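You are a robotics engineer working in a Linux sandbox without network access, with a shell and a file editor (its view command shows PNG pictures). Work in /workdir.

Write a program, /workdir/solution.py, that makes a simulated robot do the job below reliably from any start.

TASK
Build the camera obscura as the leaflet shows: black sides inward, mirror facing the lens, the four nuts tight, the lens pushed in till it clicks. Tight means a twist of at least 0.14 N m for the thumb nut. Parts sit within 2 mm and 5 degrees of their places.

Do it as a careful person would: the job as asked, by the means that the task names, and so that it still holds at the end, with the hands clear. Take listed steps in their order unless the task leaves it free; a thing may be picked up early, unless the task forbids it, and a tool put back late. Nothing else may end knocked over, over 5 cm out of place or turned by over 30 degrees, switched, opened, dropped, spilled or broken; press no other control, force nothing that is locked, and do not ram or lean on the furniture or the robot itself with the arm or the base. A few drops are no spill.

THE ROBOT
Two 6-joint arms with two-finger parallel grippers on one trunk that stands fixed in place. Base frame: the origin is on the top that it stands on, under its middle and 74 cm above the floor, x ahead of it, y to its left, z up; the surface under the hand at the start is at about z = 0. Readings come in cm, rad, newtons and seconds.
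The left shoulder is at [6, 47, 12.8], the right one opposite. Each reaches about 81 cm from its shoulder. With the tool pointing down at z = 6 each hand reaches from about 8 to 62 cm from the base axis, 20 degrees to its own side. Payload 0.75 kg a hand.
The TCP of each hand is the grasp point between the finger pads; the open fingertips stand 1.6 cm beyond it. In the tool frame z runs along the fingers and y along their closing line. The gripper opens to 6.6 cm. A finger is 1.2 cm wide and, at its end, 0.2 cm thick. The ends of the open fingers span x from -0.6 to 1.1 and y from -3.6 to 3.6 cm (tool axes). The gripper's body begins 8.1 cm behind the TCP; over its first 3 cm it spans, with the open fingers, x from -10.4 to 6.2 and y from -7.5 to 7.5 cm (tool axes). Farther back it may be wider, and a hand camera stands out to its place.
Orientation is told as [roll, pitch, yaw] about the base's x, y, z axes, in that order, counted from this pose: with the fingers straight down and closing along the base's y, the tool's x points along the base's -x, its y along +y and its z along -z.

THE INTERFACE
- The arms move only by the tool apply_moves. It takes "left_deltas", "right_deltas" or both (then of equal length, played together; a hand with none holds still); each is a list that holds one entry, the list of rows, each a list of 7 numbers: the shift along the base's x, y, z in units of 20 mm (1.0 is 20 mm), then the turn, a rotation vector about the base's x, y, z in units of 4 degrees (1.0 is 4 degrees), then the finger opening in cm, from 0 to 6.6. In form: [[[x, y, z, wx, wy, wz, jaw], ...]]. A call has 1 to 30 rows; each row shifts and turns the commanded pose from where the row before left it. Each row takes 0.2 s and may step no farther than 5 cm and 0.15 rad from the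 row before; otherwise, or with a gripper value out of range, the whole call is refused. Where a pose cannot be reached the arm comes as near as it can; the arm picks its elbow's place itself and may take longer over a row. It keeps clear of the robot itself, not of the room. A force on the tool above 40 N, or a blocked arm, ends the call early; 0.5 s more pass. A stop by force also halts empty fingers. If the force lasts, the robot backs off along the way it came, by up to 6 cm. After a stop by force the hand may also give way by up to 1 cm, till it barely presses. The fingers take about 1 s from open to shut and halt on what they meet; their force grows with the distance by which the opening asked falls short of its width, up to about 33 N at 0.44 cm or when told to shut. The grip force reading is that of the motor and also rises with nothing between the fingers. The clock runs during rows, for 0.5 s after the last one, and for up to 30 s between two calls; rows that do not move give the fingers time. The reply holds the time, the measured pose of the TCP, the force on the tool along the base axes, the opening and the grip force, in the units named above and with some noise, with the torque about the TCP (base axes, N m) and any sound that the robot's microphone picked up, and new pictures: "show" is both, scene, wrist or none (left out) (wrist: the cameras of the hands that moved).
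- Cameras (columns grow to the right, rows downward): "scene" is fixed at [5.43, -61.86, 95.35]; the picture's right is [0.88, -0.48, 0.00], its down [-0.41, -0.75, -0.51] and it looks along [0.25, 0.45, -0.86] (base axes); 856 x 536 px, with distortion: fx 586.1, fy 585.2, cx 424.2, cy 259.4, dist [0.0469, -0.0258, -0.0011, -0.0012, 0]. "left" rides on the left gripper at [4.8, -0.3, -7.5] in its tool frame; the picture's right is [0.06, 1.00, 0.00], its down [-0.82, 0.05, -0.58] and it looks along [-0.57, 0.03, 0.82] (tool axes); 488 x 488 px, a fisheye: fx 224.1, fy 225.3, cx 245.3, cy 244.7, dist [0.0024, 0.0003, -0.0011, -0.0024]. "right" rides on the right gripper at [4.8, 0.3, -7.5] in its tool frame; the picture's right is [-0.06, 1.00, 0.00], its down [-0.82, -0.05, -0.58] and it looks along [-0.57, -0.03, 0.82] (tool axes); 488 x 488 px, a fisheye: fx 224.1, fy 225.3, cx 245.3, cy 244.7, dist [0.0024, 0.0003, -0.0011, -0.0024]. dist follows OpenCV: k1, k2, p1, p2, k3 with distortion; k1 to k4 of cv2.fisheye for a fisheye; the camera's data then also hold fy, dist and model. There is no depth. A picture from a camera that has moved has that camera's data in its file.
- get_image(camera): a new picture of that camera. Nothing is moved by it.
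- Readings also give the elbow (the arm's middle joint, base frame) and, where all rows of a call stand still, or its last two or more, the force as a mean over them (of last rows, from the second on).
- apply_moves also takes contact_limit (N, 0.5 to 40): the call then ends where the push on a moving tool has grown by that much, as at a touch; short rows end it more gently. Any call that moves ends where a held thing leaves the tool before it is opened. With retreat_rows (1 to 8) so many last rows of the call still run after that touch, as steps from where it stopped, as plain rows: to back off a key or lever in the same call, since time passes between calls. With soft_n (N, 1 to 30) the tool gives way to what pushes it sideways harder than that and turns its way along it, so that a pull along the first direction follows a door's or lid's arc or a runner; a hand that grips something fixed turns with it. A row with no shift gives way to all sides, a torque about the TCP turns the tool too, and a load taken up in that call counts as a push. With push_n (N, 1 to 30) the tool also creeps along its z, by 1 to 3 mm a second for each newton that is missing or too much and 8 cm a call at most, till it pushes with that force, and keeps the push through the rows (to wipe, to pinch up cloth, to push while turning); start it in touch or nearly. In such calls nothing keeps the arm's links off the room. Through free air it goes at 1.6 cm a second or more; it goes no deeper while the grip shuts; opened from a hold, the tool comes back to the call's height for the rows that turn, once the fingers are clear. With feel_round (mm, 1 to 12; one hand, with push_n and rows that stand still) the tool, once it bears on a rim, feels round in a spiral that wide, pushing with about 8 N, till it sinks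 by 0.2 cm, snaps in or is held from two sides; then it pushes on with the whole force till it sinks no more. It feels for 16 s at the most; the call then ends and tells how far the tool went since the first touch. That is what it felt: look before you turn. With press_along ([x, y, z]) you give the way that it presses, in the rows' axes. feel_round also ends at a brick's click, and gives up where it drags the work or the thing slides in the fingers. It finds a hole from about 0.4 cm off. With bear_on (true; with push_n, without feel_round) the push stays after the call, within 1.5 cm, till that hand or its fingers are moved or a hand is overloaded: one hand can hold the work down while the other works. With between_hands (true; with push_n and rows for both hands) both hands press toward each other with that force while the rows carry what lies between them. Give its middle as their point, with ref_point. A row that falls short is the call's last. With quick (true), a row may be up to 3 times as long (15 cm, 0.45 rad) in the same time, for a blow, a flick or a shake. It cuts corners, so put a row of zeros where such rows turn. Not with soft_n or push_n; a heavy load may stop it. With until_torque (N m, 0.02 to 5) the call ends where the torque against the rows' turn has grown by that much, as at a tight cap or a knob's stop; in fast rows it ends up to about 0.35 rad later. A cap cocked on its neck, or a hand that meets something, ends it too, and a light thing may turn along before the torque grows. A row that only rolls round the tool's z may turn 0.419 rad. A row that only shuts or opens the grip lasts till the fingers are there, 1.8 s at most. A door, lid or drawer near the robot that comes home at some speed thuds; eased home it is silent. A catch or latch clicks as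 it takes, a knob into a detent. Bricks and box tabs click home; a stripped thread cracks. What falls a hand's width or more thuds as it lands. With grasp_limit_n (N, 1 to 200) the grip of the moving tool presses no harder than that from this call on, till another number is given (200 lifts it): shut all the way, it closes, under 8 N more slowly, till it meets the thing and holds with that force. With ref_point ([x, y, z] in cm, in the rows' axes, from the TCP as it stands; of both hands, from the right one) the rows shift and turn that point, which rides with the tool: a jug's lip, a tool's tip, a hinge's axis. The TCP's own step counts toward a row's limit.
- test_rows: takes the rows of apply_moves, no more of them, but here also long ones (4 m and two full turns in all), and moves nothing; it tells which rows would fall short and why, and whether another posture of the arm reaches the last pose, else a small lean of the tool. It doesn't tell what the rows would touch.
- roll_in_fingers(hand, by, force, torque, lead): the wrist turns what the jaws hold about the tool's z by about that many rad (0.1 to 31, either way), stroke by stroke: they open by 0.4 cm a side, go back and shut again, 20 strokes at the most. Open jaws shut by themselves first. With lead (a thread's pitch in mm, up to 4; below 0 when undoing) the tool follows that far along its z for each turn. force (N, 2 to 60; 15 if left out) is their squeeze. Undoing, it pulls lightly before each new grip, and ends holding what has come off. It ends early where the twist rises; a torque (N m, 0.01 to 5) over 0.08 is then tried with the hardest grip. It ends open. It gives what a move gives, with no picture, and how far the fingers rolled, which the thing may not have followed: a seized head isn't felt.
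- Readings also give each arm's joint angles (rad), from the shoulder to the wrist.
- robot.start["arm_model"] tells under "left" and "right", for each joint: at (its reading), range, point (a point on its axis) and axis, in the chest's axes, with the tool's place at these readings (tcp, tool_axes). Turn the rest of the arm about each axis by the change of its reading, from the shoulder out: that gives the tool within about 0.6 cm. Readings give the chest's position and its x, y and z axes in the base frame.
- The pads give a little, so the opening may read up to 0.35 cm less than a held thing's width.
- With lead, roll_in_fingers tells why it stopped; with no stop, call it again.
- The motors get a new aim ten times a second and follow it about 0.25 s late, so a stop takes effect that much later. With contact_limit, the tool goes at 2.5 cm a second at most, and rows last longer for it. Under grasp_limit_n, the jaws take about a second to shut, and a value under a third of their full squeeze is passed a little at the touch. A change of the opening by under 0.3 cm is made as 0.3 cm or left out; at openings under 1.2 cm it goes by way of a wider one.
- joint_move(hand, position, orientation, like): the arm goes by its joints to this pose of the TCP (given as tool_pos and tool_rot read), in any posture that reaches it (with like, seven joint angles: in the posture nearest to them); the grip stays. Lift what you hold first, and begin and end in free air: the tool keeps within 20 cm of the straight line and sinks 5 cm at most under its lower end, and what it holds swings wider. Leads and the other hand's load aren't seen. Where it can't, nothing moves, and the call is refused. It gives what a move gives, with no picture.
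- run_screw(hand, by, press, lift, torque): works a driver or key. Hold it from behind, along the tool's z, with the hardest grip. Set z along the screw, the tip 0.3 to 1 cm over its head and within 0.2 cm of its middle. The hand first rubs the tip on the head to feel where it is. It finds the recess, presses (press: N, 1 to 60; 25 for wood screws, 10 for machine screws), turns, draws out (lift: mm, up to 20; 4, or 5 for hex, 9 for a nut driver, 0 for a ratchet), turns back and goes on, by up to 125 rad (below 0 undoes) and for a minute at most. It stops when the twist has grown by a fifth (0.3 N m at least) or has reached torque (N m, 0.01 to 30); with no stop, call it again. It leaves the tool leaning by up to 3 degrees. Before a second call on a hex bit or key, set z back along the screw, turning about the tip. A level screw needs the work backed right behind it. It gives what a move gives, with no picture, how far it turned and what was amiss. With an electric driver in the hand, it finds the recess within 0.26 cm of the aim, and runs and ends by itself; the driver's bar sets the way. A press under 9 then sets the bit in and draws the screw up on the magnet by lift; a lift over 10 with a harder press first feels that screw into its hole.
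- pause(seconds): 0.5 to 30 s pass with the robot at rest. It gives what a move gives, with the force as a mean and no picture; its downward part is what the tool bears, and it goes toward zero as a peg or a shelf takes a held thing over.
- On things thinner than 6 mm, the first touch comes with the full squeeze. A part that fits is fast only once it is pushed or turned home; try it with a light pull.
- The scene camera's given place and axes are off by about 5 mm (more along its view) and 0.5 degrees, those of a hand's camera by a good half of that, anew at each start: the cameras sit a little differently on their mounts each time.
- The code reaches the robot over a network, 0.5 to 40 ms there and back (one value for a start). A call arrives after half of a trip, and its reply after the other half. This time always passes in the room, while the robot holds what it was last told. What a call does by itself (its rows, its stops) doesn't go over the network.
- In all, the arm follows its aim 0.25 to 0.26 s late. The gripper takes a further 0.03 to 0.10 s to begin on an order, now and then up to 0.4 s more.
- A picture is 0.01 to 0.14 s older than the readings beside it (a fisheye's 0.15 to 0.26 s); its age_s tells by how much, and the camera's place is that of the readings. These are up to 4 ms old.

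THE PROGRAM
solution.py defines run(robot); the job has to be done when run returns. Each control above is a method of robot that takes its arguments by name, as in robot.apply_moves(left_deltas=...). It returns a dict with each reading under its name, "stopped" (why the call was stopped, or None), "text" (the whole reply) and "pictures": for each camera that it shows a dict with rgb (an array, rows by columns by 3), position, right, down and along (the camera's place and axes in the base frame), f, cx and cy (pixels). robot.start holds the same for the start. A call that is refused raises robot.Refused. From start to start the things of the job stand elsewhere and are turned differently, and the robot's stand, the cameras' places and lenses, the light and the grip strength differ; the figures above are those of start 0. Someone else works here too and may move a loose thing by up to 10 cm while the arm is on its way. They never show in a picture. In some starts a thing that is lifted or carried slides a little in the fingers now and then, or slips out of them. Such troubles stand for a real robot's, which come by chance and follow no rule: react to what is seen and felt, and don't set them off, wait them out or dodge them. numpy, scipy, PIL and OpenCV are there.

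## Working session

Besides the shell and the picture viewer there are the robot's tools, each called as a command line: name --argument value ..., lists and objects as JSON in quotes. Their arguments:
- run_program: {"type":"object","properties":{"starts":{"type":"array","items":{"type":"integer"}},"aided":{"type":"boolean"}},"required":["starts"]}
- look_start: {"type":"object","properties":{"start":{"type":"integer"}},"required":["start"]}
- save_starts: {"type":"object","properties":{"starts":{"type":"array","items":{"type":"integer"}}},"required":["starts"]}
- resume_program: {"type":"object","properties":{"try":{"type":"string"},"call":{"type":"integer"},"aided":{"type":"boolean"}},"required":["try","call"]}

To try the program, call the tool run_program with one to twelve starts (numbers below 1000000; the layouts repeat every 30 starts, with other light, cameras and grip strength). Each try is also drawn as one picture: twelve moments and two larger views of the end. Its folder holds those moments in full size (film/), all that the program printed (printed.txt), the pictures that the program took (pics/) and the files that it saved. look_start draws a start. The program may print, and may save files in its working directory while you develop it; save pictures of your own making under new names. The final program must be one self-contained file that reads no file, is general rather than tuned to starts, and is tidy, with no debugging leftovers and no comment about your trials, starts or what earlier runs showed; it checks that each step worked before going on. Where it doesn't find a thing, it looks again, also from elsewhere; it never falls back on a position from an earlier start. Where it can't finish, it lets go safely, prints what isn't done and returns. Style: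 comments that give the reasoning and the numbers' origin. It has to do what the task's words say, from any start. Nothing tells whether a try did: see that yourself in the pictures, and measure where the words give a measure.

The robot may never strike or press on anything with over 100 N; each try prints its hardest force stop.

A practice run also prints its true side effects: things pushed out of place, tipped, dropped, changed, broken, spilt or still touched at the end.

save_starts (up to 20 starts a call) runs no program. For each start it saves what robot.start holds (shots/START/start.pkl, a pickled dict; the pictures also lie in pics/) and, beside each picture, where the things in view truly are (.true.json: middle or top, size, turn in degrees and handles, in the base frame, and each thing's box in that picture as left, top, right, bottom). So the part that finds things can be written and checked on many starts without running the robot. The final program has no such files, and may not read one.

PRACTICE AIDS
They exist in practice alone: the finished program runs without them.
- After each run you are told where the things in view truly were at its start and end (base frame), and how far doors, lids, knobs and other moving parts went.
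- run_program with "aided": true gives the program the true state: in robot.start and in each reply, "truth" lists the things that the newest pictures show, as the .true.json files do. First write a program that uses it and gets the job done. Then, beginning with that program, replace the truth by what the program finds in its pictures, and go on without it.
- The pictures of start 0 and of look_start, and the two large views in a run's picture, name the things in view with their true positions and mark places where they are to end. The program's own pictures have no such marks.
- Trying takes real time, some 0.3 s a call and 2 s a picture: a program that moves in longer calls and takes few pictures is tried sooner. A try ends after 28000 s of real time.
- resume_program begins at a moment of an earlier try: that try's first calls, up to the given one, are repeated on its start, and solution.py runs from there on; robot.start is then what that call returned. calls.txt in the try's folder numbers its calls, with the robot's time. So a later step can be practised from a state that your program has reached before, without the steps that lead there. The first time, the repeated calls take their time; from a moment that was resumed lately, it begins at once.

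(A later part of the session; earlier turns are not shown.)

```bash
cd /workdir; cat src/h_plan.py
```

```text
from g_survey import *

# ---------------------------------------------------------------- grasps and seats

PADS = (0, 0, 1)  # the point of the tool that is brought to a part
LEANS = (0, 15, -15, 30, -30, 45, -45, 60, -60)  # about the closing line, which keeps the pads flat on a part's faces


def pinch(x, y, z, yaw=0, lean=0):
    """The tool in a part's frame, its pads round x, y and its fingertips down to z. At yaw 0 they close along y."""
    tool = flat(x, y, yaw * DEG) @ DOWN @ about(1, lean * DEG) @ shift(z=-1)
    return shift(z=z - at(tool, [(-.23, 0, TIP), (.76, 0, TIP)])[:, 2].min()) @ tool


class Handling:
    """How a kind of part is taken: its width there, the opening to come with, how far it rises to get free, and its grasps.

    places lists x, y, z, yaw and a cost; each also counts with the hand turned half round, and at each lean. Those of
    makeshifts, and the leans that suit a fallen part, serve only to lay it elsewhere. twins are the turns that leave it the same.
    spare is how much wider than the part the fingers open to leave it.
    """

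    def __init__(self, width, opening, rise, places, twins=(EYE,), makeshifts=(), spare=1.3):
        def grasps(places, leans):
            return [(pinch(x, y, z, yaw + half, lean), cost) for x, y, z, yaw, cost in places for half in halves for lean in leans]

        self.width, self.opening, self.rise, self.loose, self.twins = width, opening, rise, min(width + spare, OPEN), twins
        halves = (0,) if any(np.allclose(twin, about(2, np.pi)) for twin in twins) else (0, 180)
        self.grasps, self.makeshifts = grasps(places, LEANS), grasps(places, (90, -90, 50, -50)) + grasps(makeshifts, LEANS)


def turns(axis, step):
    return [about(axis, angle * DEG) for angle in range(0, 360, step)]


END_FOR_END = frame((0, 0, 8), turn(np.pi * unit(np.array([1, 1, 0]))))  # of a post, which swaps its two grooves
HANDLING = {
    "mirror block": Handling(5.4, OPEN, 2, [(1, 0, 1.6, 0, 0)], makeshifts=[(0, 0, .15, 90, 2)]),
    "post": Handling(2.2, 4, 2, [(0, 0, z, yaw, cost) for yaw in (0, 90) for z, cost in ((2.5, 0), (5.4, .6))], (EYE, END_FOR_END),
                     [(0, 0, 5.4, yaw, 1) for yaw in (45, 135)]),
    "side panel": Handling(.4, 2.4, 2.5, [(0, 0, 3.5, 0, 0), (0, 0, 5.2, 0, .4)]),
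    "end panel": Handling(.4, 2.4, 2.5, [(0, 0, 3.5, 0, 0), (0, 0, 5.2, 0, .4)]),
    "lens board": Handling(.4, 2.4, 2.5, [(0, 0, 6, 0, 0)]),
    "top plate": Handling(1.8, 3.6, 2, [(KNOB, 0, 1.15, yaw, 0) for yaw in range(0, 180, 30)]),
    "nut": Handling(2, 3.8, 2, [(0, 0, .2, 0, 0)], turns(2, 30)),
    "screen": Handling(5.8, OPEN, 2, [(0, 0, .65, 0, 0)], turns(2, 90)),
    "hood": Handling(.27, 2.2, 2, [(-3.46, 0, 3.1, 90, 0), (-1.3, 3.46, 3, 0, .3), (-1.3, -3.46, 3, 0, .3)], spare=2.9),
    "lens": Handling(3.7, 5.4, 3, [(-1.7, 0, -.7, 0, 0)], turns(0, 15))}


class Gate:
    """A rim on the way into a seat: the part's height when it rests on it, and how the part is held to pass it.

    ways are the shifts and turns of the part in which the opening is sought, each of the size of a stroke, and corner is
    the point of it that has to pass.
    """

    def __init__(self, level, ways, pose=EYE, corner=(0, 0, 0)):
        self.level, self.ways, self.pose, self.corner = level, np.array(ways), pose, np.array(corner)

    def reversed(self):
        """The same gate for a part that goes in the other end first."""
        half, signs = about(2, np.pi), np.array([-1, -1, 1])
        return Gate(self.level, self.ways * np.tile(signs, 2), half @ self.pose @ half, self.corner * signs)


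STROKE = .5  # the soft joints follow about half of such a quick stroke
X, Y, Z, _, _, YAW = STROKE * np.eye(6)


def grooves(half, tilt):
    """A panel goes in askew: one corner first and only half into its groove, then, pushed along, the other one.

    So each corner has to find its groove in one direction only.
    """
    askew, drop = about(1, tilt * DEG), half * np.sin(tilt * DEG)
    return [Gate(PANEL_HEIGHT + drop, [Y, X / 3], shift(-.12) @ askew, (half, 0, 0)),
            Gate(PANEL_HEIGHT - drop, [(Y - YAW / half) / 2, X / 3], shift(.15) @ askew, (-half, 0, 0))]


class Seat:
    """Where a part belongs on the base, the gates by which it comes in, and how far it is left to drop at the end."""

    def __init__(self, name, T, gates, out=(0, 0, 1), drop=0.):
        self.name, self.frames, self.gates, self.drop = name, [T @ twin for twin in HANDLING[name].twins], gates, drop
        self.out, self.depth = np.array(out, float), gates[0].level


TOP = POCKET + 8  # of the posts and panels
DECK = TOP + .8  # of the top plate
ROD_STEP = 10.3  # a rod is thinner above this height
ASKEW = about(1, -2.5 * DEG) @ about(0, 2 * DEG)
# The leaflet's steps in their order; the seats of one step may be filled in any order.
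STEPS = [
    [Seat("mirror block", shift(WINDOW, 0, FLOOR), [Gate(.4, [X, Y, YAW / 15])])],
    [Seat("post", flat(*place, yaw * DEG, POCKET), [Gate(ROD_TOP - POCKET, [X, Y]), Gate(ROD_STEP - POCKET, [X, Y])], drop=FLOOR - POCKET)
     for place, yaw in zip(RODS, (180, 90, 0, -90))],
    [Seat("side panel", flat(0, y, yaw * DEG, FLOOR), grooves(6.55, 3.5)) for y, yaw in ((-4.3, 0), (4.3, 180))],
    [Seat("end panel", flat(7.2, 0, 90 * DEG, FLOOR), grooves(3.65, 5.5))],
    [Seat("lens board", flat(-7.2, 0, -90 * DEG, FLOOR), grooves(3.65, 5.5))],
    [Seat("top plate", shift(z=TOP), [  # askew, so that it meets the rods one by one
        *[Gate(ROD_TOP - TOP + rise, [X, Y, YAW / 20], ASKEW) for rise in (.46, -.16)], Gate(ROD_STEP - TOP, [X, Y, YAW / 20])])],
    [Seat("nut", shift(*place, DECK), [Gate(ROD_TOP - DECK, [X, Y])]) for place in RODS],
    [Seat("screen", shift(WINDOW, 0, DECK), [Gate(.52, [X, Y, YAW / 15])])],
    [Seat("hood", shift(WINDOW, 0, DECK), [Gate(level, [X, Y, YAW / 15]) for level in (1.4, .52)])],
    [Seat("lens", shift(-8.4, 0, FLOOR + BORE), [Gate(1.18, [Y, Z])], out=(-1, 0, 0))]]


FOOTHOLDS = [(7.1, 0), (-3.9, 3.1), (-3.9, -3.1), (4.4, 4.7), (4.4, -4.7)]  # bare spots on the top plate, by the hood and the nuts
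GUARD = 2.2  # the robot itself keeps a hand about so far from an arm's foot
RELAY = 2.5  # what it costs to put a part down on the way; an easy carry costs 0, a poor one about 5


class Goal:
    """A frame for a part, and the way out from there till it is free: in a seat, or in some pose on the table."""

    def __init__(self, T, away, seat=None, kind=None):
        self.T, self.away, self.seat, self.kind = T, np.array(away, float), seat, kind


Carry = collections.namedtuple("Carry", "cost arm grasp start goal", defaults=[np.inf] + [None] * 4)


def awkwardness(bend, lean, seat):
    """Of an elbow bent so little, and of fingers at this angle to the way in. A seat needs a steadier arm than the table."""
    if seat is None:
        return (np.maximum(0, 50 * DEG - bend) / (15 * DEG)) ** 2 + (lean / (55 * DEG)) ** 2 + np.where(lean > 65 * DEG, np.inf, 0)
    # A nut is run down by rolling the hand, so the fingers have to stand along its axis.
    slant = np.where(lean > (.05 if seat.name == "nut" else 80 * DEG), np.inf, (lean / (30 * DEG)) ** 2)
    return (np.maximum(0, 60 * DEG - bend) / (11 * DEG)) ** 2 + slant


def rough_costs(arm, frames, tool, away, seat=None):
    """About how awkward it is to have the tool so in each of these frames and to move it away, judged by the wrist's distance alone."""
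    wrists = frames[:, :3, :3] @ at(tool, (0, 0, -HAND)) + frames[:, :3, 3] - arm.shoulder
    far, upper = np.maximum(norm(wrists), norm(wrists + away)), np.hypot(ELBOW_OUT, UPPER_ARM)
    bend = np.arccos(np.clip((far ** 2 - upper ** 2 - FOREARM ** 2) / (2 * upper * FOREARM), -1, 1))
    lean = np.arccos(np.clip(-(frames[:, :3, :3] @ tool[:3, 2] * unit(np.asarray(away, float))).sum(1), -1, 1))
    return awkwardness(bend, lean, seat) + np.where((bend < 18 * DEG) | (bend > 150 * DEG), np.inf, 0)


def rough_goal_costs(arm, grasp, goals):
    return rough_costs(arm, np.array([goal.T for goal in goals]), grasp, np.array([goal.away for goal in goals]), goals[0].seat)


def cheapest(*choices):
    return min(choices, key=lambda choice: choice[0])


class Planner(Surveyor):
    grudges = collections.Counter()  # what a failure has added to the cost of an arm's grasp

    def goals(self, seats):
        return [Goal(self.base.T @ T, self.base.T[:3, :3] @ seat.out * (seat.depth + 1), seat) for seat in seats for T in seat.frames]

    def on_base(self, T):
        return (np.abs(at(inv(self.base.T), T[:3, 3])[:2]) < BASE.high[:2]).all()

    def starts(self, part, T):
        """The frames in which the part can be taken from T. From the base it has to rise clear of the rods."""
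        handling = HANDLING[part.name]
        rise = max(handling.rise, self.on_base(T) * (ROD_TOP + 1 - lowest(Thing(part.shape, T))))
        return [Goal(T @ twin, (0, 0, rise)) for twin in handling.twins]

    def stretch(self, arm, grasp, goal):
        """How awkward it is to have the part at that goal, and to move it away."""
        tool = goal.T @ grasp
        lean = np.arccos(np.clip(-tool[:3, 2] @ unit(goal.away), -1, 1))
        if awkwardness(np.pi, lean, goal.seat) == np.inf:
            return np.inf
        near, far = arm.angles(tool), arm.angles(shift(*goal.away) @ tool)
        if max(strain(near), strain(far)) == np.inf or abs(near[5] - far[5]) > 1:
            return np.inf
        twisted = (max(0, abs(near[3]) - .9) / .5) ** 2 + (abs(near[5]) > 2.8)
        return float(awkwardness(min(near[2], far[2]) - STRAIGHT, lean, goal.seat)) + twisted

    def tightness(self, arm, tool, gap, part, goal):
        """What it costs to have the hand there, by how near it comes to things. The part lies at that goal."""
        fingers, palm = hand_parts(tool, gap)
        palm.shape = ROLLING_PALM if goal.seat and part.name == "nut" else PALM
        upper, fore = arm_parts(arm, arm.angles(tool))
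        others = [thing for thing in self.things if thing is not part] + self.fixed
        loose = [thing for thing in others if thing not in self.built and thing.name != "stand"]
        feet = [thing for thing in self.fixed if thing.name == "foot"]
        room = min(clearance([palm, fore], others + [Thing(part.shape, goal.T)], min(2, lowest(palm))),
                   clearance([palm], [upper], 2), clearance([Thing(PALM, tool)], feet, 2 + GUARD) - GUARD,
                   clearance([fingers], loose, 2) + .3, 6 * clearance([fingers], others, .4), 12 * lowest(fingers))
        return (2 - room) ** 2 if room > .6 else np.inf

    def easiest(self, part, arm, grasp, goals, gap):
        """The cost of the best of these goals, with the room for the hand, and that goal."""
        best, rough = (np.inf, None), rough_goal_costs(arm, grasp, goals)
        for k in rough.argsort():
            if rough[k] >= best[0] - .2:
                break
            cost = self.stretch(arm, grasp, goals[k])
            if cost < best[0] - .2:
                best = cheapest(best, (cost + self.tightness(arm, goals[k].T @ grasp, gap, part, goals[k]), goals[k]))
        return best

    def plan(self, part, T, goals, grasps=None):
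        """The easiest way to carry the part from T to one of the goals."""
        handling, starts, best = HANDLING[part.name], self.starts(part, T), Carry()
        holds = [(cost + self.grudges[arm, grasp.tobytes()], arm, grasp) for arm in self.arms for grasp, cost in grasps or handling.grasps]
        choices = [(cost + rough_goal_costs(arm, grasp, starts).min() + rough_goal_costs(arm, grasp, goals).min(), cost, arm, grasp)
                   for cost, arm, grasp in holds]
        for least, cost, arm, grasp in sorted(choices, key=lambda choice: choice[0]):
            if least >= best.cost - .2:
                break
            taking, start = self.easiest(part, arm, grasp, starts, handling.opening)
            placing, goal = self.easiest(part, arm, grasp, goals, handling.loose) if start else (np.inf, None)
            best = cheapest(best, Carry(cost + taking + placing, arm, grasp, start, goal))
        return best

    def holds(self, part, goals, gap, grasps=None):
        """Each arm and grasp that can have the part at one of these goals, with its cost."""
        found = [(arm, grasp, cost + self.easiest(part, arm, grasp, goals, gap)[0])
                 for arm in self.arms for grasp, cost in grasps or HANDLING[part.name].grasps]
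        return [hold for hold in found if hold[2] < np.inf]

    def spots(self, part, kind, firsts, lasts, obstacles):
        """Frames on the table for the part in the pose of that kind, each with about what it costs to come with one of the
        first holds and to go on with one of the last. The fingers need room round it, and the palm at a height of 11 cm."""
        places = np.stack(np.meshgrid(np.arange(-2., 50, 2), np.arange(-50., 51, 2), 0.), -1).reshape(-1, 3)
        low, middle, high = [np.min([thing.shape.distance(at(inv(thing.T), places + [0, 0, z])) for thing in obstacles], 0) for z in (.7, 5, 11)]
        spare = np.minimum(low, middle) - norm(at(kind.rest, part.shape.skin)[:, :2]).max()
        costs = np.repeat(((np.maximum(0, 7 - spare) / 4) ** 2 + (np.maximum(0, 12 - high) / 2) ** 2)[spare > 2.5], 12)
        spots = np.tile([about(2, yaw) @ kind.rest for yaw in np.arange(12) * np.pi / 6], (len(costs) // 12, 1, 1))
        spots[:, :3, 3] += np.repeat(places[spare > 2.5], 12, 0)
        twins = HANDLING[part.name].twins
        for holds, twins in ((firsts, [EYE]), (lasts, twins[::len(twins) // 12 + 1])):
            upright = [(arm, twin @ grasp, cost) for arm, grasp, cost in holds for twin in twins if (kind.rest @ twin @ grasp)[2, 2] < -.4]
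            costs = costs + np.min([costs + np.inf] + [cost + rough_costs(arm, spots, tool, (0, 0, 2)) for arm, tool, cost in upright], 0)
        return spots, costs

    def empty_stands(self, panel):
        """The ways to put a panel into any stand that holds none."""
        empty = [thing for thing in self.things if thing.shape is STAND
                 and all(norm((part.T - thing.T)[:2, 3]) > 1.5 for part in self.parts())]
        return [Goal(stand.T @ about(2, yaw) @ panel.kind.rest, panel.home.away, kind=panel.kind) for stand in empty for yaw in (0, np.pi)]

    def upright_spots(self, part, holds):
        """The easiest free spots on which to stand the part upright with one of these holds."""
        kind = KINDS[part.name]
        spots, costs = self.spots(part, kind, holds, holds, [thing for thing in self.things + self.fixed if thing is not part])
        return [Goal(spot, (0, 0, HANDLING[part.name].rise), kind=kind) for spot in spots[costs.argsort()[:200]]]

    def relay(self, part, goals, keep_off=(), onward=None):
        """The easiest first carry to a free spot from which the part gets to a goal, with the cost of both carries.
        onward are the grasps for the second carry, if not the usual ones."""
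        handling, best = HANDLING[part.name], Carry()
        obstacles = [thing for thing in self.things + self.fixed if thing is not part] + list(keep_off)
        kinds = [kind for kind in dict.fromkeys((KINDS[part.name], part.kind, *TIPPED[part.name][:1])) if not kind.stand]
        lasts = self.holds(part, goals, handling.loose, onward) if kinds else []
        for grasps in (handling.grasps, handling.makeshifts) if lasts else ():
            firsts = [] if best.arm else self.holds(part, self.starts(part, part.T), handling.opening, grasps)
            for kind in kinds if firsts else ():
                spots, costs = self.spots(part, kind, firsts, lasts, obstacles)
                for number in range(50):
                    if len(costs) and costs.min() < best.cost - RELAY - .3 and (number < 8 or not best.arm):
                        spot = spots[costs.argmin()]
                        costs[norm(spots[:, :2, 3] - spot[:2, 3]) < 3] = np.inf
                        first = self.plan(part, part.T, [Goal(spot, (0, 0, handling.rise), kind=kind)], grasps)
                        second = self.plan(part, spot, goals, onward) if first.arm else first
                        best = cheapest(best, first._replace(cost=first.cost + RELAY + second.cost))
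        return best

    def righting(self, part):
        """For a fallen part that has to be put down twice on its way: a carry that stands it up, or lays it where it can be stood up."""
        handling = HANDLING[part.name]
        grasps = [(grasp, cost) for grasp, cost in handling.grasps + handling.makeshifts  # those that point down in both poses
                  if max((part.T @ handling.twins @ grasp)[:, 2, 2].min(), grasp[2, 2]) < -.55]
        goals = self.upright_spots(part, [(arm, *grasp) for arm in self.arms for grasp in grasps])
        carry = self.plan(part, part.T, goals, grasps) if grasps and goals else Carry()
        return self.relay(part, goals, onward=grasps) if grasps and goals and not carry.arm else carry

    def footholds(self, arm):
        """Poses in which this hand can press on the top plate with shut fingers, clear of the other one.

        The easiest come first, and those near the lens, which also keep the build from tipping.
        """
        choices, found = [], []
        for spot, yaw, lean, tilt in itertools.product(FOOTHOLDS, range(0, 360, 30), (0, 15, -15, 30, -30, 45, -45), (0, 15, -15)):
            tool = self.base.T @ flat(*spot, yaw * DEG, DECK) @ DOWN @ about(1, lean * DEG) @ about(0, tilt * DEG) @ shift(z=-TIP)
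            choices.append((strain(arm.angles(shift(z=3) @ tool)) + (lean ** 2 + tilt ** 2) / 400 + spot[0] / 5, tool))
        near = [thing for thing in self.things if thing.name not in ("top plate", "base")]
        for cost, tool in sorted(choices, key=lambda choice: choice[0]):
            blades, palm = hand_parts(tool, 0)
            if cost < np.inf and len(found) < 3 and arm.angles(tool) is not None and clearance([blades], near, .6) >= .6:
                if clearance([palm, arm_parts(arm, arm.angles(tool))[1]], near + self.robot_parts(arm), 2) >= 2:
                    found.append(tool)
        return found

    def next_carry(self, seats):
        """The part to take next for one of these seats, and how: the easiest pair of the pairing that is easiest as a whole."""
        parts = [part for part in self.parts(seats[0].name) if part not in self.built]
        carries = {(part, seat): self.plan(part, part.T, self.goals([seat])) for part in parts for seat in seats}
        dearest = 50 if parts[0].kind.stand is STAND else RELAY + 2  # a panel cannot be put down on the way
        pairing = min((list(zip(parts, order)) for order in itertools.permutations(seats)),
                      key=lambda pairs: sum(min(carries[pair].cost, dearest) for pair in pairs))
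        for part, seat in sorted(pairing, key=lambda pair: (not self.on_base(pair[0].T), carries[pair].cost)):
            carry = carries[part, seat]
            if carry.cost > RELAY + 1.5:
                carry = cheapest(carry, self.relay(part, self.goals(seats)))
            if not carry.arm and part.kind in TIPPED[part.name]:
                carry = self.righting(part)
            if carry.arm:
                return part, carry
        raise Stuck("there is no way to bring the " + seats[0].name + " to its seat")
```

```bash
cd /workdir; cat src/f_rig.py src/b_arm.py
```

```text
from e_find import *

# ---------------------------------------------------------------- moving


class Trouble(Exception):
    """A step did not work."""


class Stuck(Exception):
    """The job cannot go on."""


class Lost(Trouble):
    """A part is not where it was thought to be."""

    def __init__(self, part):
        super().__init__("the " + part.name + " is lost")
        self.part = part


FINE = np.array([.6, 1.5, .8, 1.5, 1.5, 2]) * 1e-3  # a joint this near its goal is left alone (about 0.4 mm each)
HOME = np.array([0, -.35, 1.75, 0, 1.74, 0])  # the hand 28 cm ahead of its shoulder, pointing down from 28 cm
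STRAIGHT = np.arctan2(ELBOW_OUT, UPPER_ARM)  # the elbow's reading when the arm is stretched


def strain(q):
    """How awkward a posture is: 0 when easy, infinite when too near a joint's end or full stretch."""
    if q is None or (q < LOW + .07).any() or (q > HIGH - .07).any() or q[2] < STRAIGHT + 20 * DEG or q[4] < .3:
        return np.inf
    return (max(0, STRAIGHT + 50 * DEG - q[2]) / (15 * DEG)) ** 2 + (max(0, abs(q[3]) - .9) / .5) ** 2


def within_reach(arm, T):
    q = arm.angles(T)
    if q is None:
        raise Trouble("a pose is out of reach")
    return q


def raised(q, height):
    """The posture with the wrist that much higher, drawn in as far as reach demands."""
    T = links(q)[2]
    wrist = T[:3, 3] - HAND * T[:3, 2]
    top = wrist[2] + height
    radius = min(norm(wrist[:2]), np.sqrt(max(max(norm(wrist), 57) ** 2 - top ** 2, 100)))
    higher = joint_angles(shift(*(unit(wrist[:2]) * radius - wrist[:2]), height) @ T)
    if higher is None:
        return q
    higher[5] = q[5] + wrap(higher[5] - q[5])
    return np.clip(higher, LOW + .07, HIGH - .07)


def detour(start, goal, free):
    """Grows random trees of free moves from both ends, upward and toward the drawn-in posture, till they meet."""
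    trees, dice = ([[start]], [[goal]]), np.random.default_rng(0)
    for side in (0, 1) * 150:
        chain = trees[side][dice.integers(len(trees[side]))]
        via = raised(chain[-1], dice.uniform(0, 8))
        via = via + dice.uniform(0, 1) ** 2 * (HOME - via) * [.3, 1, 1, 1, 1, 0] + dice.normal(0, [.1, .04, .06, .06, .06, .3])
        if (via > LOW + .07).all() and (via < HIGH - .07).all() and strain(via) < np.inf and free([chain[-1], via]):
            trees[side].append(chain + [via])
            other = min(trees[1 - side], key=lambda other: norm((other[-1] - via) * [3, 3, 2, 1, 1, .5]))
            if free([via, other[-1]]):
                way = (chain + [via] + other[::-1])[::1 - 2 * side]
                for k in range(len(way) - 2, 0, -1):
                    if free([way[k - 1], way[k + 1]]):
                        del way[k]
                return way
    return None


class Rig:
    """The robot with its two arms, and the things that it has to keep clear of."""

    def __init__(self, robot):
        self.robot, self.reply, self.things, self.clicks = robot, robot.start, [], 0
        self.floor = ROD_TOP  # till all things are found, the hands stay above the tallest
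        self.left, self.right = self.arms = [Arm(name, robot.start) for name in ("left", "right")]
        self.fixed = [Thing(MAST, EYE, "mast"), Thing(POLE, EYE, "mast"), *[Thing(ARM_FOOT, shift(*arm.shoulder[:2]), "foot") for arm in self.arms]]

    def other(self, arm):
        return self.right if arm is self.left else self.left

    def call(self, control, **arguments):
        self.reply = getattr(self.robot, control)(**arguments)
        self.clicks += any(sound in self.reply["text"] for sound in ("click", "snap"))
        if "heard" in self.reply["text"]: self.say(*[line for line in self.reply["text"].split("\n") if "heard" in line])  # dev
        for arm in self.arms:
            arm.note(self.reply)
        return self.reply

    def send(self, aims, still=0, show="none", **options):
        """Takes each arm's motors through its list of aims. False if the call was stopped."""
        rows = {arm: arm.rows(path) for arm, path in aims.items()}
        count = max(map(len, rows.values())) + still
        rows = {arm: (some + [[0] * 6 + [arm.jaw]] * count)[:count] for arm, some in rows.items()}
        for first in range(0, count, 30):
            deltas = {arm.name + "_deltas": [some[first:first + 30]] for arm, some in rows.items()}
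            reply = self.call("apply_moves", show=show if first + 30 >= count else "none", **deltas, **options)
            if reply["stopped"] or "out of reach" in reply["text"]:
                print("   stop:", reply["stopped"], [line[:150] for line in reply["text"].split("\n") if "reach" in line])  # dev
                for arm in aims:
                    arm.aim = arm.q + droop(arm.q)
                if "left the tool" in reply["text"]:  # the fingers need time to show whether they are empty
                    self.call("pause", seconds=1.5)
                    self.check_grips()
                return False
        for arm, path in aims.items():
            arm.aim = path[-1] if len(path) else arm.aim
        self.check_grips()
        return True

    def check_grips(self):
        for arm in self.arms:
            if arm.load and arm.gap < .4 * arm.width:
                part, arm.load = arm.load, None
                part.T = arm.pose() @ arm.hold
                raise Lost(part)

    def follow(self, paths, free=True, **options):
        """Moves along joint paths, each aim leading its joint by what friction holds back.

        The aim drifts a little with every row. In free air it is therefore reckoned anew from where the joints stop,
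        and a joint that falls short after turning back shows that its dead zone is wider than thought.
        """
        before, aims, ways = {arm: arm.q for arm in paths}, {}, {}
        for arm, path in paths.items():
            ways[arm] = np.clip(np.diff([arm.q, *path], axis=0) * len(path) / FINE / 1.5, -1, 1)
            ways[arm] *= np.abs(ways[arm]) > .66
            aims[arm] = path + ways[arm] * arm.stick(path[-1])
        done = self.send(aims, **options)
        for arm, path in paths.items():
            way, short = ways[arm][-1], path[-1] - arm.q
            sliding = (np.abs(arm.q - before[arm]) > FINE) & (np.abs(way) == 1) & done & free
            if len(path) < 4:
                arm.play = np.maximum(arm.play + .12 * sliding * (way == -arm.heading) * np.clip(short * way, -.008, .008), .001)
            arm.heading = np.where(sliding, way, arm.heading * (way == 0))
            if done and free:
                lead = arm.stick(arm.q)
                arm.aim = np.where(sliding, arm.aim - short * (1 if len(path) > 1 else .6), np.clip(arm.aim, arm.q - lead, arm.q + lead))
        return done

    def line(self, arm, T, step=1.5):
        """Joint angles along the straight way to a pose."""
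        start = arm.pose()
        way = offset(start, T)
        count = int(max(norm(way[:3]) / step, norm(way[3:]) / .1)) + 1
        path = [arm.angles(moved(start, way * (k + 1) / count)) for k in range(count)]
        if any(q is None or (q < LOW).any() or (q > HIGH).any() or abs(q[5] - arm.q[5]) > 2 for q in path):
            raise Trouble("a straight move is out of reach")

    def glide(self, arm, T, step=1.5, **options):
        return self.follow({arm: self.line(arm, T, step)}, **options)

    def approach(self, arm, T, point, spare=.006, **options):
        """A short move to pose T. If the shoulder, by far the stickiest joint, would turn by less than spare, it
        rests, and the other joints bring this point of the tool to its place."""
        path = self.line(arm, T)
        if len(path) == 1 and abs(path[0, 1] - arm.q[1]) < spare:
            joints, weight, here = [0, 2, 3, 4, 5], np.repeat([1, 6], 3), arm.pose() @ shift(*point)
            levers = np.array([offset(here, arm.pose(arm.q + step) @ shift(*point)) for step in 1e-5 * np.eye(6)[joints]]) / 1e-5
            change = np.linalg.lstsq((levers * weight).T, offset(here, T @ shift(*point)) * weight, rcond=.02)[0]
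            path = np.array([arm.q + np.insert(change, 1, 0)])
        return self.follow({arm: path}, **options)

    def settle(self, arm, T, within=.1, point=(0, 0, 0), rounds=8):
        """Corrects in free air till that point of the tool is so near its place; in height twice as much is let pass."""
        for _ in range(rounds):
            miss = (at(arm.pose(), point) - at(T, point)) * [1, 1, .5]
            if norm(miss) < within and norm(offset(arm.pose(), T)[3:]) < .4 * DEG + within / 20:
                return True
            self.approach(arm, T, point)
        return False

    def levers(self, arm, hold, ways, joints=(0, 3, 4, 5), weight=(1, 1, .3, 3, 3, 10)):
        """The turns of these joints, by default waist and wrist, that shift and turn the frame that the tool holds in these ways."""
        steps, here = np.eye(6)[list(joints)], inv(arm.pose() @ hold)
        levers = np.array([untwist(here @ arm.pose(arm.q + step) @ hold) for step in 1e-5 * steps]) / 1e-5
        return np.multiply(ways, weight) @ np.linalg.pinv(levers * weight) @ steps

    def stroke(self, arm, hold, ways, path=None, **options):
        """Takes the frame that the tool holds through small shifts and turns, a row each.
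        Shoulder and elbow are too sticky for that; they may follow a path of their own."""
        aims = (arm.q if path is None else path) + self.levers(arm, hold, ways, **options)
        return self.send({arm: aims + np.sign(np.diff([arm.q, *aims], axis=0).round(5)) * arm.stick(arm.q)}, 1)

    def grip(self, arm, opening, still=1, **options):
        arm.jaw = opening
        return self.send({arm: []}, still, **options)

    def body(self, arm, q, gap=None):
        """The hand and what it holds."""
        tool = arm.pose(q)
        held = [Thing(arm.load.shape, tool @ arm.hold, arm.load.name)] if arm.load else []
        return hand_parts(tool, arm.gap if gap is None else gap) + held

    def robot_parts(self, arm):
        """What this arm's hand and camera have to reckon with of the robot."""
        other = self.other(arm)
        return self.fixed + arm_parts(other, other.q) + self.body(other, other.q)

    def room(self, arm, q, far=4.):
        """How far the hand, its load and the forearm are from everything in this posture."""
        body, (upper, fore) = self.body(arm, q), arm_parts(arm, q)
        obstacles = self.things + self.robot_parts(arm)
        far = clearance(body, obstacles + [upper], min(far, min(map(lowest, body)) - self.floor))
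        return clearance([fore], obstacles, far)

    def sweep(self, arm, postures, pace=1.):
        """Joint angles, row by row, straight through these postures: 3.5 cm or 0.12 rad a row at most."""
        path = []
        for a, b in zip(postures, postures[1:]):
            poses = [links(q)[2] for q in np.linspace(a, b, 7)]
            ways = np.array([offset(*pair) for pair in zip(poses, poses[1:])]) * 6 / pace
            path += list(np.linspace(a, b, int(max(norm(ways[:, :3]).max() / 3.5, norm(ways[:, 3:]).max() / .12)) + 2)[1:])

    def route(self, arm, goal):
        """A way to this posture that keeps 2.5 cm from things, or as far as its nearer end allows."""
        start = arm.q
        ends = [(links(q)[2][:3, 3], self.room(arm, q, 2.5)) for q in (start, goal)]

        def clear(q):
            need = min(2.5, *[room - .15 + .15 * norm(links(q)[2][:3, 3] - place) for place, room in ends])
            return self.room(arm, q, need) >= need

        def free(way):
            path = self.sweep(arm, way)
            return all(clear(q) for q in path[::2]) and all(clear(q) for q in path[1::2])

        ways = [[start, goal], *[[start, raised(start, h), raised(goal, h), goal] for h in (4, 8, 13, 19)]]
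        way = next(filter(free, ways), None) or detour(start, goal, free)
        if way is None:
            raise Trouble("no clear way for the " + arm.name + " arm")
        return self.sweep(arm, way, .8 if arm.load else 1)

    def travel(self, arm, goal, **options):
        for _ in range(3):  # on a long way the aim may drift out of reach
            if self.follow({arm: self.route(arm, goal)}, **options):
                return
            if self.reply["stopped"]:
                break
        raise Trouble("the " + arm.name + " arm was stopped on its way")

    def park(self, arm):
        if np.abs(arm.q - HOME)[:5].max() > .2:
            self.travel(arm, np.r_[HOME[:5], arm.q[5]])

    def view(self, arm):
        """The view in the last reply."""
        robot = [part for part in self.robot_parts(arm) if part.name not in KINDS]
        return View(arm, self.reply["pictures"][arm.name], robot + arm_parts(arm, arm.q)[:1])

    def snap(self, arm):
        self.send({arm: []}, 1, "wrist")
        return self.view(arm)

    def vantage(self, arm, point, distance, yaw):
        """An easy, clear posture with that point in the open part of the picture, the hand turned about so."""
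        outward, choices = unit(np.r_[point[:2] - arm.shoulder[:2], 0]), []
        for lean, extra in itertools.product((0, 12, 24, 36, 48), (0, .3, -.3)):
            axes = turn(np.cross(outward, [0, 0, 1]) * lean * DEG) @ (about(2, yaw + extra) @ DOWN)[:3, :3]
            eye = point - distance * axes @ unit(np.array([-.08, 0, 1]))
            q = arm.angles(frame(eye - axes @ arm.mount[:3, 3], axes))
            choices.append((strain(q) + (lean / 25) ** 2 + abs(extra), q))
        for cost, q in sorted(choices, key=lambda choice: choice[0]):
            if cost < np.inf and self.room(arm, q) >= 3:
                return q
        return None

    def look_at(self, arm, point, distance, roll=0.):
        """A list with a view of that point, or an empty one if the arm cannot get there."""
        q = self.vantage(arm, point, distance, np.arctan2(*(point - arm.shoulder)[1::-1]) - roll)
        try:
            return [] if q is None else [self.look_from(arm, q)]
        except Trouble:
            return []

    def look_from(self, arm, q):
        # A picture is up to 0.26 s old, so the hand rests for two rows first.
        self.travel(arm, q, still=2, show="wrist")
        return self.view(arm)
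from a_geo import *

# ---------------------------------------------------------------- arms

DOWN = about(1, np.pi)  # the tool's axes where its orientation reads zero
OPEN = 6.6
# Link lengths and joint ranges as in robot.start["arm_model"], without its locked third joint.
ELBOW_OUT, UPPER_ARM, FOREARM, HAND = 5.95, 30., 30., 19.98
LOW = np.array([-3.05, -1.81, .03, -3.05, -1.83, -3.05])
HIGH = np.array([3.05, 1.22, 3.10, 3.05, 2.15, 3.05])
PLAY = np.array([3, 10.3, 7.5, 2.5, 3, 3.5]) * 1e-3  # the joints' usual dead zones, either way; each arm learns its own
STIFFNESS = np.array([170, 170, 420, 55, 90, 20])  # the N m with which a joint pushes for each rad that it lags its aim
# The true tool differs from the read one by an offset of each joint, a sag of five joints per
# N m of weight, a shift and tilt of the shoulder, and a shift and turn of the tool. These are
# the expected sizes of those 22 numbers; their values are measured anew with the cameras.
ERROR_SIZE = np.r_[np.array([1, 1.2, 1.5, 3, 3, 3, .1, .3, .8, .8, .8]) * DEG,
                   .6, .3, .6, .3 * DEG, .3 * DEG, .15, .1, .3, [.25 * DEG] * 3]


def links(q):
    """Frames of the upper arm, forearm and tool, seen from the shoulder."""
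    upper = about(2, q[0]) @ about(1, q[1])
    fore = upper @ shift(ELBOW_OUT, 0, UPPER_ARM) @ about(1, q[2])
    wrist = fore @ shift(z=FOREARM) @ about(2, q[3]) @ about(1, q[4]) @ about(2, q[5])
    return upper, fore, wrist @ shift(z=HAND)


def joint_angles(T, stretch=np.inf):
    """The elbow-up inverse of links(); None beyond reach, unless the cosine of the elbow's bend is capped at stretch."""
    wrist = T[:3, 3] - HAND * T[:3, 2]
    upper, kink = np.hypot(ELBOW_OUT, UPPER_ARM), np.arctan2(ELBOW_OUT, UPPER_ARM)
    cosine = min(stretch, (wrist @ wrist - upper ** 2 - FOREARM ** 2) / (2 * upper * FOREARM))
    if abs(cosine) >= 1:
        return None
    bend, waist = np.arccos(cosine), np.arctan2(wrist[1], wrist[0])
    pitch = (np.arctan2(np.hypot(*wrist[:2]), wrist[2]) - kink
             - np.arctan2(FOREARM * np.sin(bend), upper + FOREARM * cosine))
    M = (about(2, waist) @ about(1, pitch + bend + kink)).T @ T
    return np.array([waist, pitch, bend + kink, np.arctan2(M[1, 2], M[0, 2]),
                     np.arccos(np.clip(M[2, 2], -1, 1)), np.arctan2(M[2, 1], -M[2, 0])])


def weight_torques(q):
    """About what the links' weight (some 0.8 kg each) twists the joints with, in N m."""
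    upper, fore, tool = links(q)
    elbow, wrist = fore[:3, 3], at(fore, (0, 0, FOREARM))
    middles = np.array([.7 * elbow, (elbow + wrist) / 2, at(tool, (-1, 0, 8 - HAND))])
    hinges = [(0, 0 * elbow, upper[:3, 1]), (1, elbow, fore[:3, 1]), (2, wrist, fore[:3, 2]),
              (2, wrist, (fore @ about(2, q[3]))[:3, 1]), (2, wrist, tool[:3, 2])]
    levers = [((middles[first:] - point).sum(0), axis) for first, point, axis in hinges]
    return .08 * np.array([lever[0] * axis[1] - lever[1] * axis[0] for lever, axis in levers])


def droop(q):
    """How far below its command a joint hangs, friction aside. An arm's aim is where its joints would rest without friction."""
    return np.array([0, 4 + 2.8 * weight_torques(q)[0], 6.5, 0, 0, 0]) * 1e-3


class Arm:
    """One arm: its readings, what they truly mean, and where its motors are aimed."""

    def __init__(self, name, start):
        self.name, self.side = name, 1 if name == "left" else -1
        self.shoulder = np.add(start["chest position"], start["arm_model"][name]["point"][1])
        self.error = np.zeros(len(ERROR_SIZE))
        self.note(start)
        self.aim, self.jaw, self.load = self.q, OPEN, None
        self.play, self.heading = PLAY.copy(), np.zeros(6)
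        picture = start["pictures"][name]
        axes = np.stack([picture[key] for key in ("right", "down", "along")], 1)
        self.mount = twist(untwist(inv(self.as_read(self.q)) @ frame(picture["position"], axes)))

    def note(self, reply):
        axes = Rotation.from_euler("xyz", reply[self.name + "_tool_rot"]).as_matrix()
        self.q = joint_angles(frame(reply[self.name + "_tool_pos"] - self.shoulder, axes) @ DOWN, .9995)
        self.gap = reply[self.name + "_finger_gap"]

    def stick(self, q):
        """How far each motor's aim has to lead its joint before friction lets go; at the shoulder this grows with the load."""
        return self.play + np.array([0, 1.55e-3 * abs(weight_torques(q)[0]), 0, 0, 0, 0])

    def as_read(self, q):
        return shift(*self.shoulder) @ links(q)[2]

    def stand(self, error):
        return frame(self.shoulder + error[11:14], turn([*error[14:16], 0]))

    def pose(self, q=None, error=None):
        """Where the tool truly is at these readings."""
        q, error = self.q if q is None else q, self.error if error is None else error
        bent = q + error[:6] + np.r_[0, error[6:11] * weight_torques(q)]
        return self.stand(error) @ links(bent)[2] @ twist(error[16:])

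    def angles(self, T):
        """The readings at which the tool is truly at T; None beyond reach."""
        q = joint_angles(inv(self.stand(self.error)) @ T @ inv(twist(self.error[16:])))
        if q is None:
            return None
        q = q - self.error[:6]
        return q - np.r_[0, self.error[6:11] * weight_torques(q)]

    def bearing(self, q, point, force):
        """The aim with which that point of the tool, kept in this posture by what it touches, pushes with this force."""
        levers = np.array([at(self.pose(q + step), point) - at(self.pose(q), point) for step in 1e-5 * np.eye(6)]) / 1e-3
        return q + levers @ force / STIFFNESS + np.clip(levers @ force / .3, -1, 1) * self.stick(q)

    def rows(self, aims):
        """Rows for apply_moves that take the motors' aim through these joint angles, 5 cm and 0.15 rad a row at most."""
        poses, rows = [self.as_read(q) for q in (self.aim, *aims)], []
        for step in map(offset, poses, poses[1:]):
            pieces = int(max(norm(step[:3]) / 4.9, norm(step[3:]) / .147)) + 1
            rows += [[*(step / pieces / np.repeat([2, 4 * DEG], 3)).tolist(), self.jaw]] * pieces
        return rows
```

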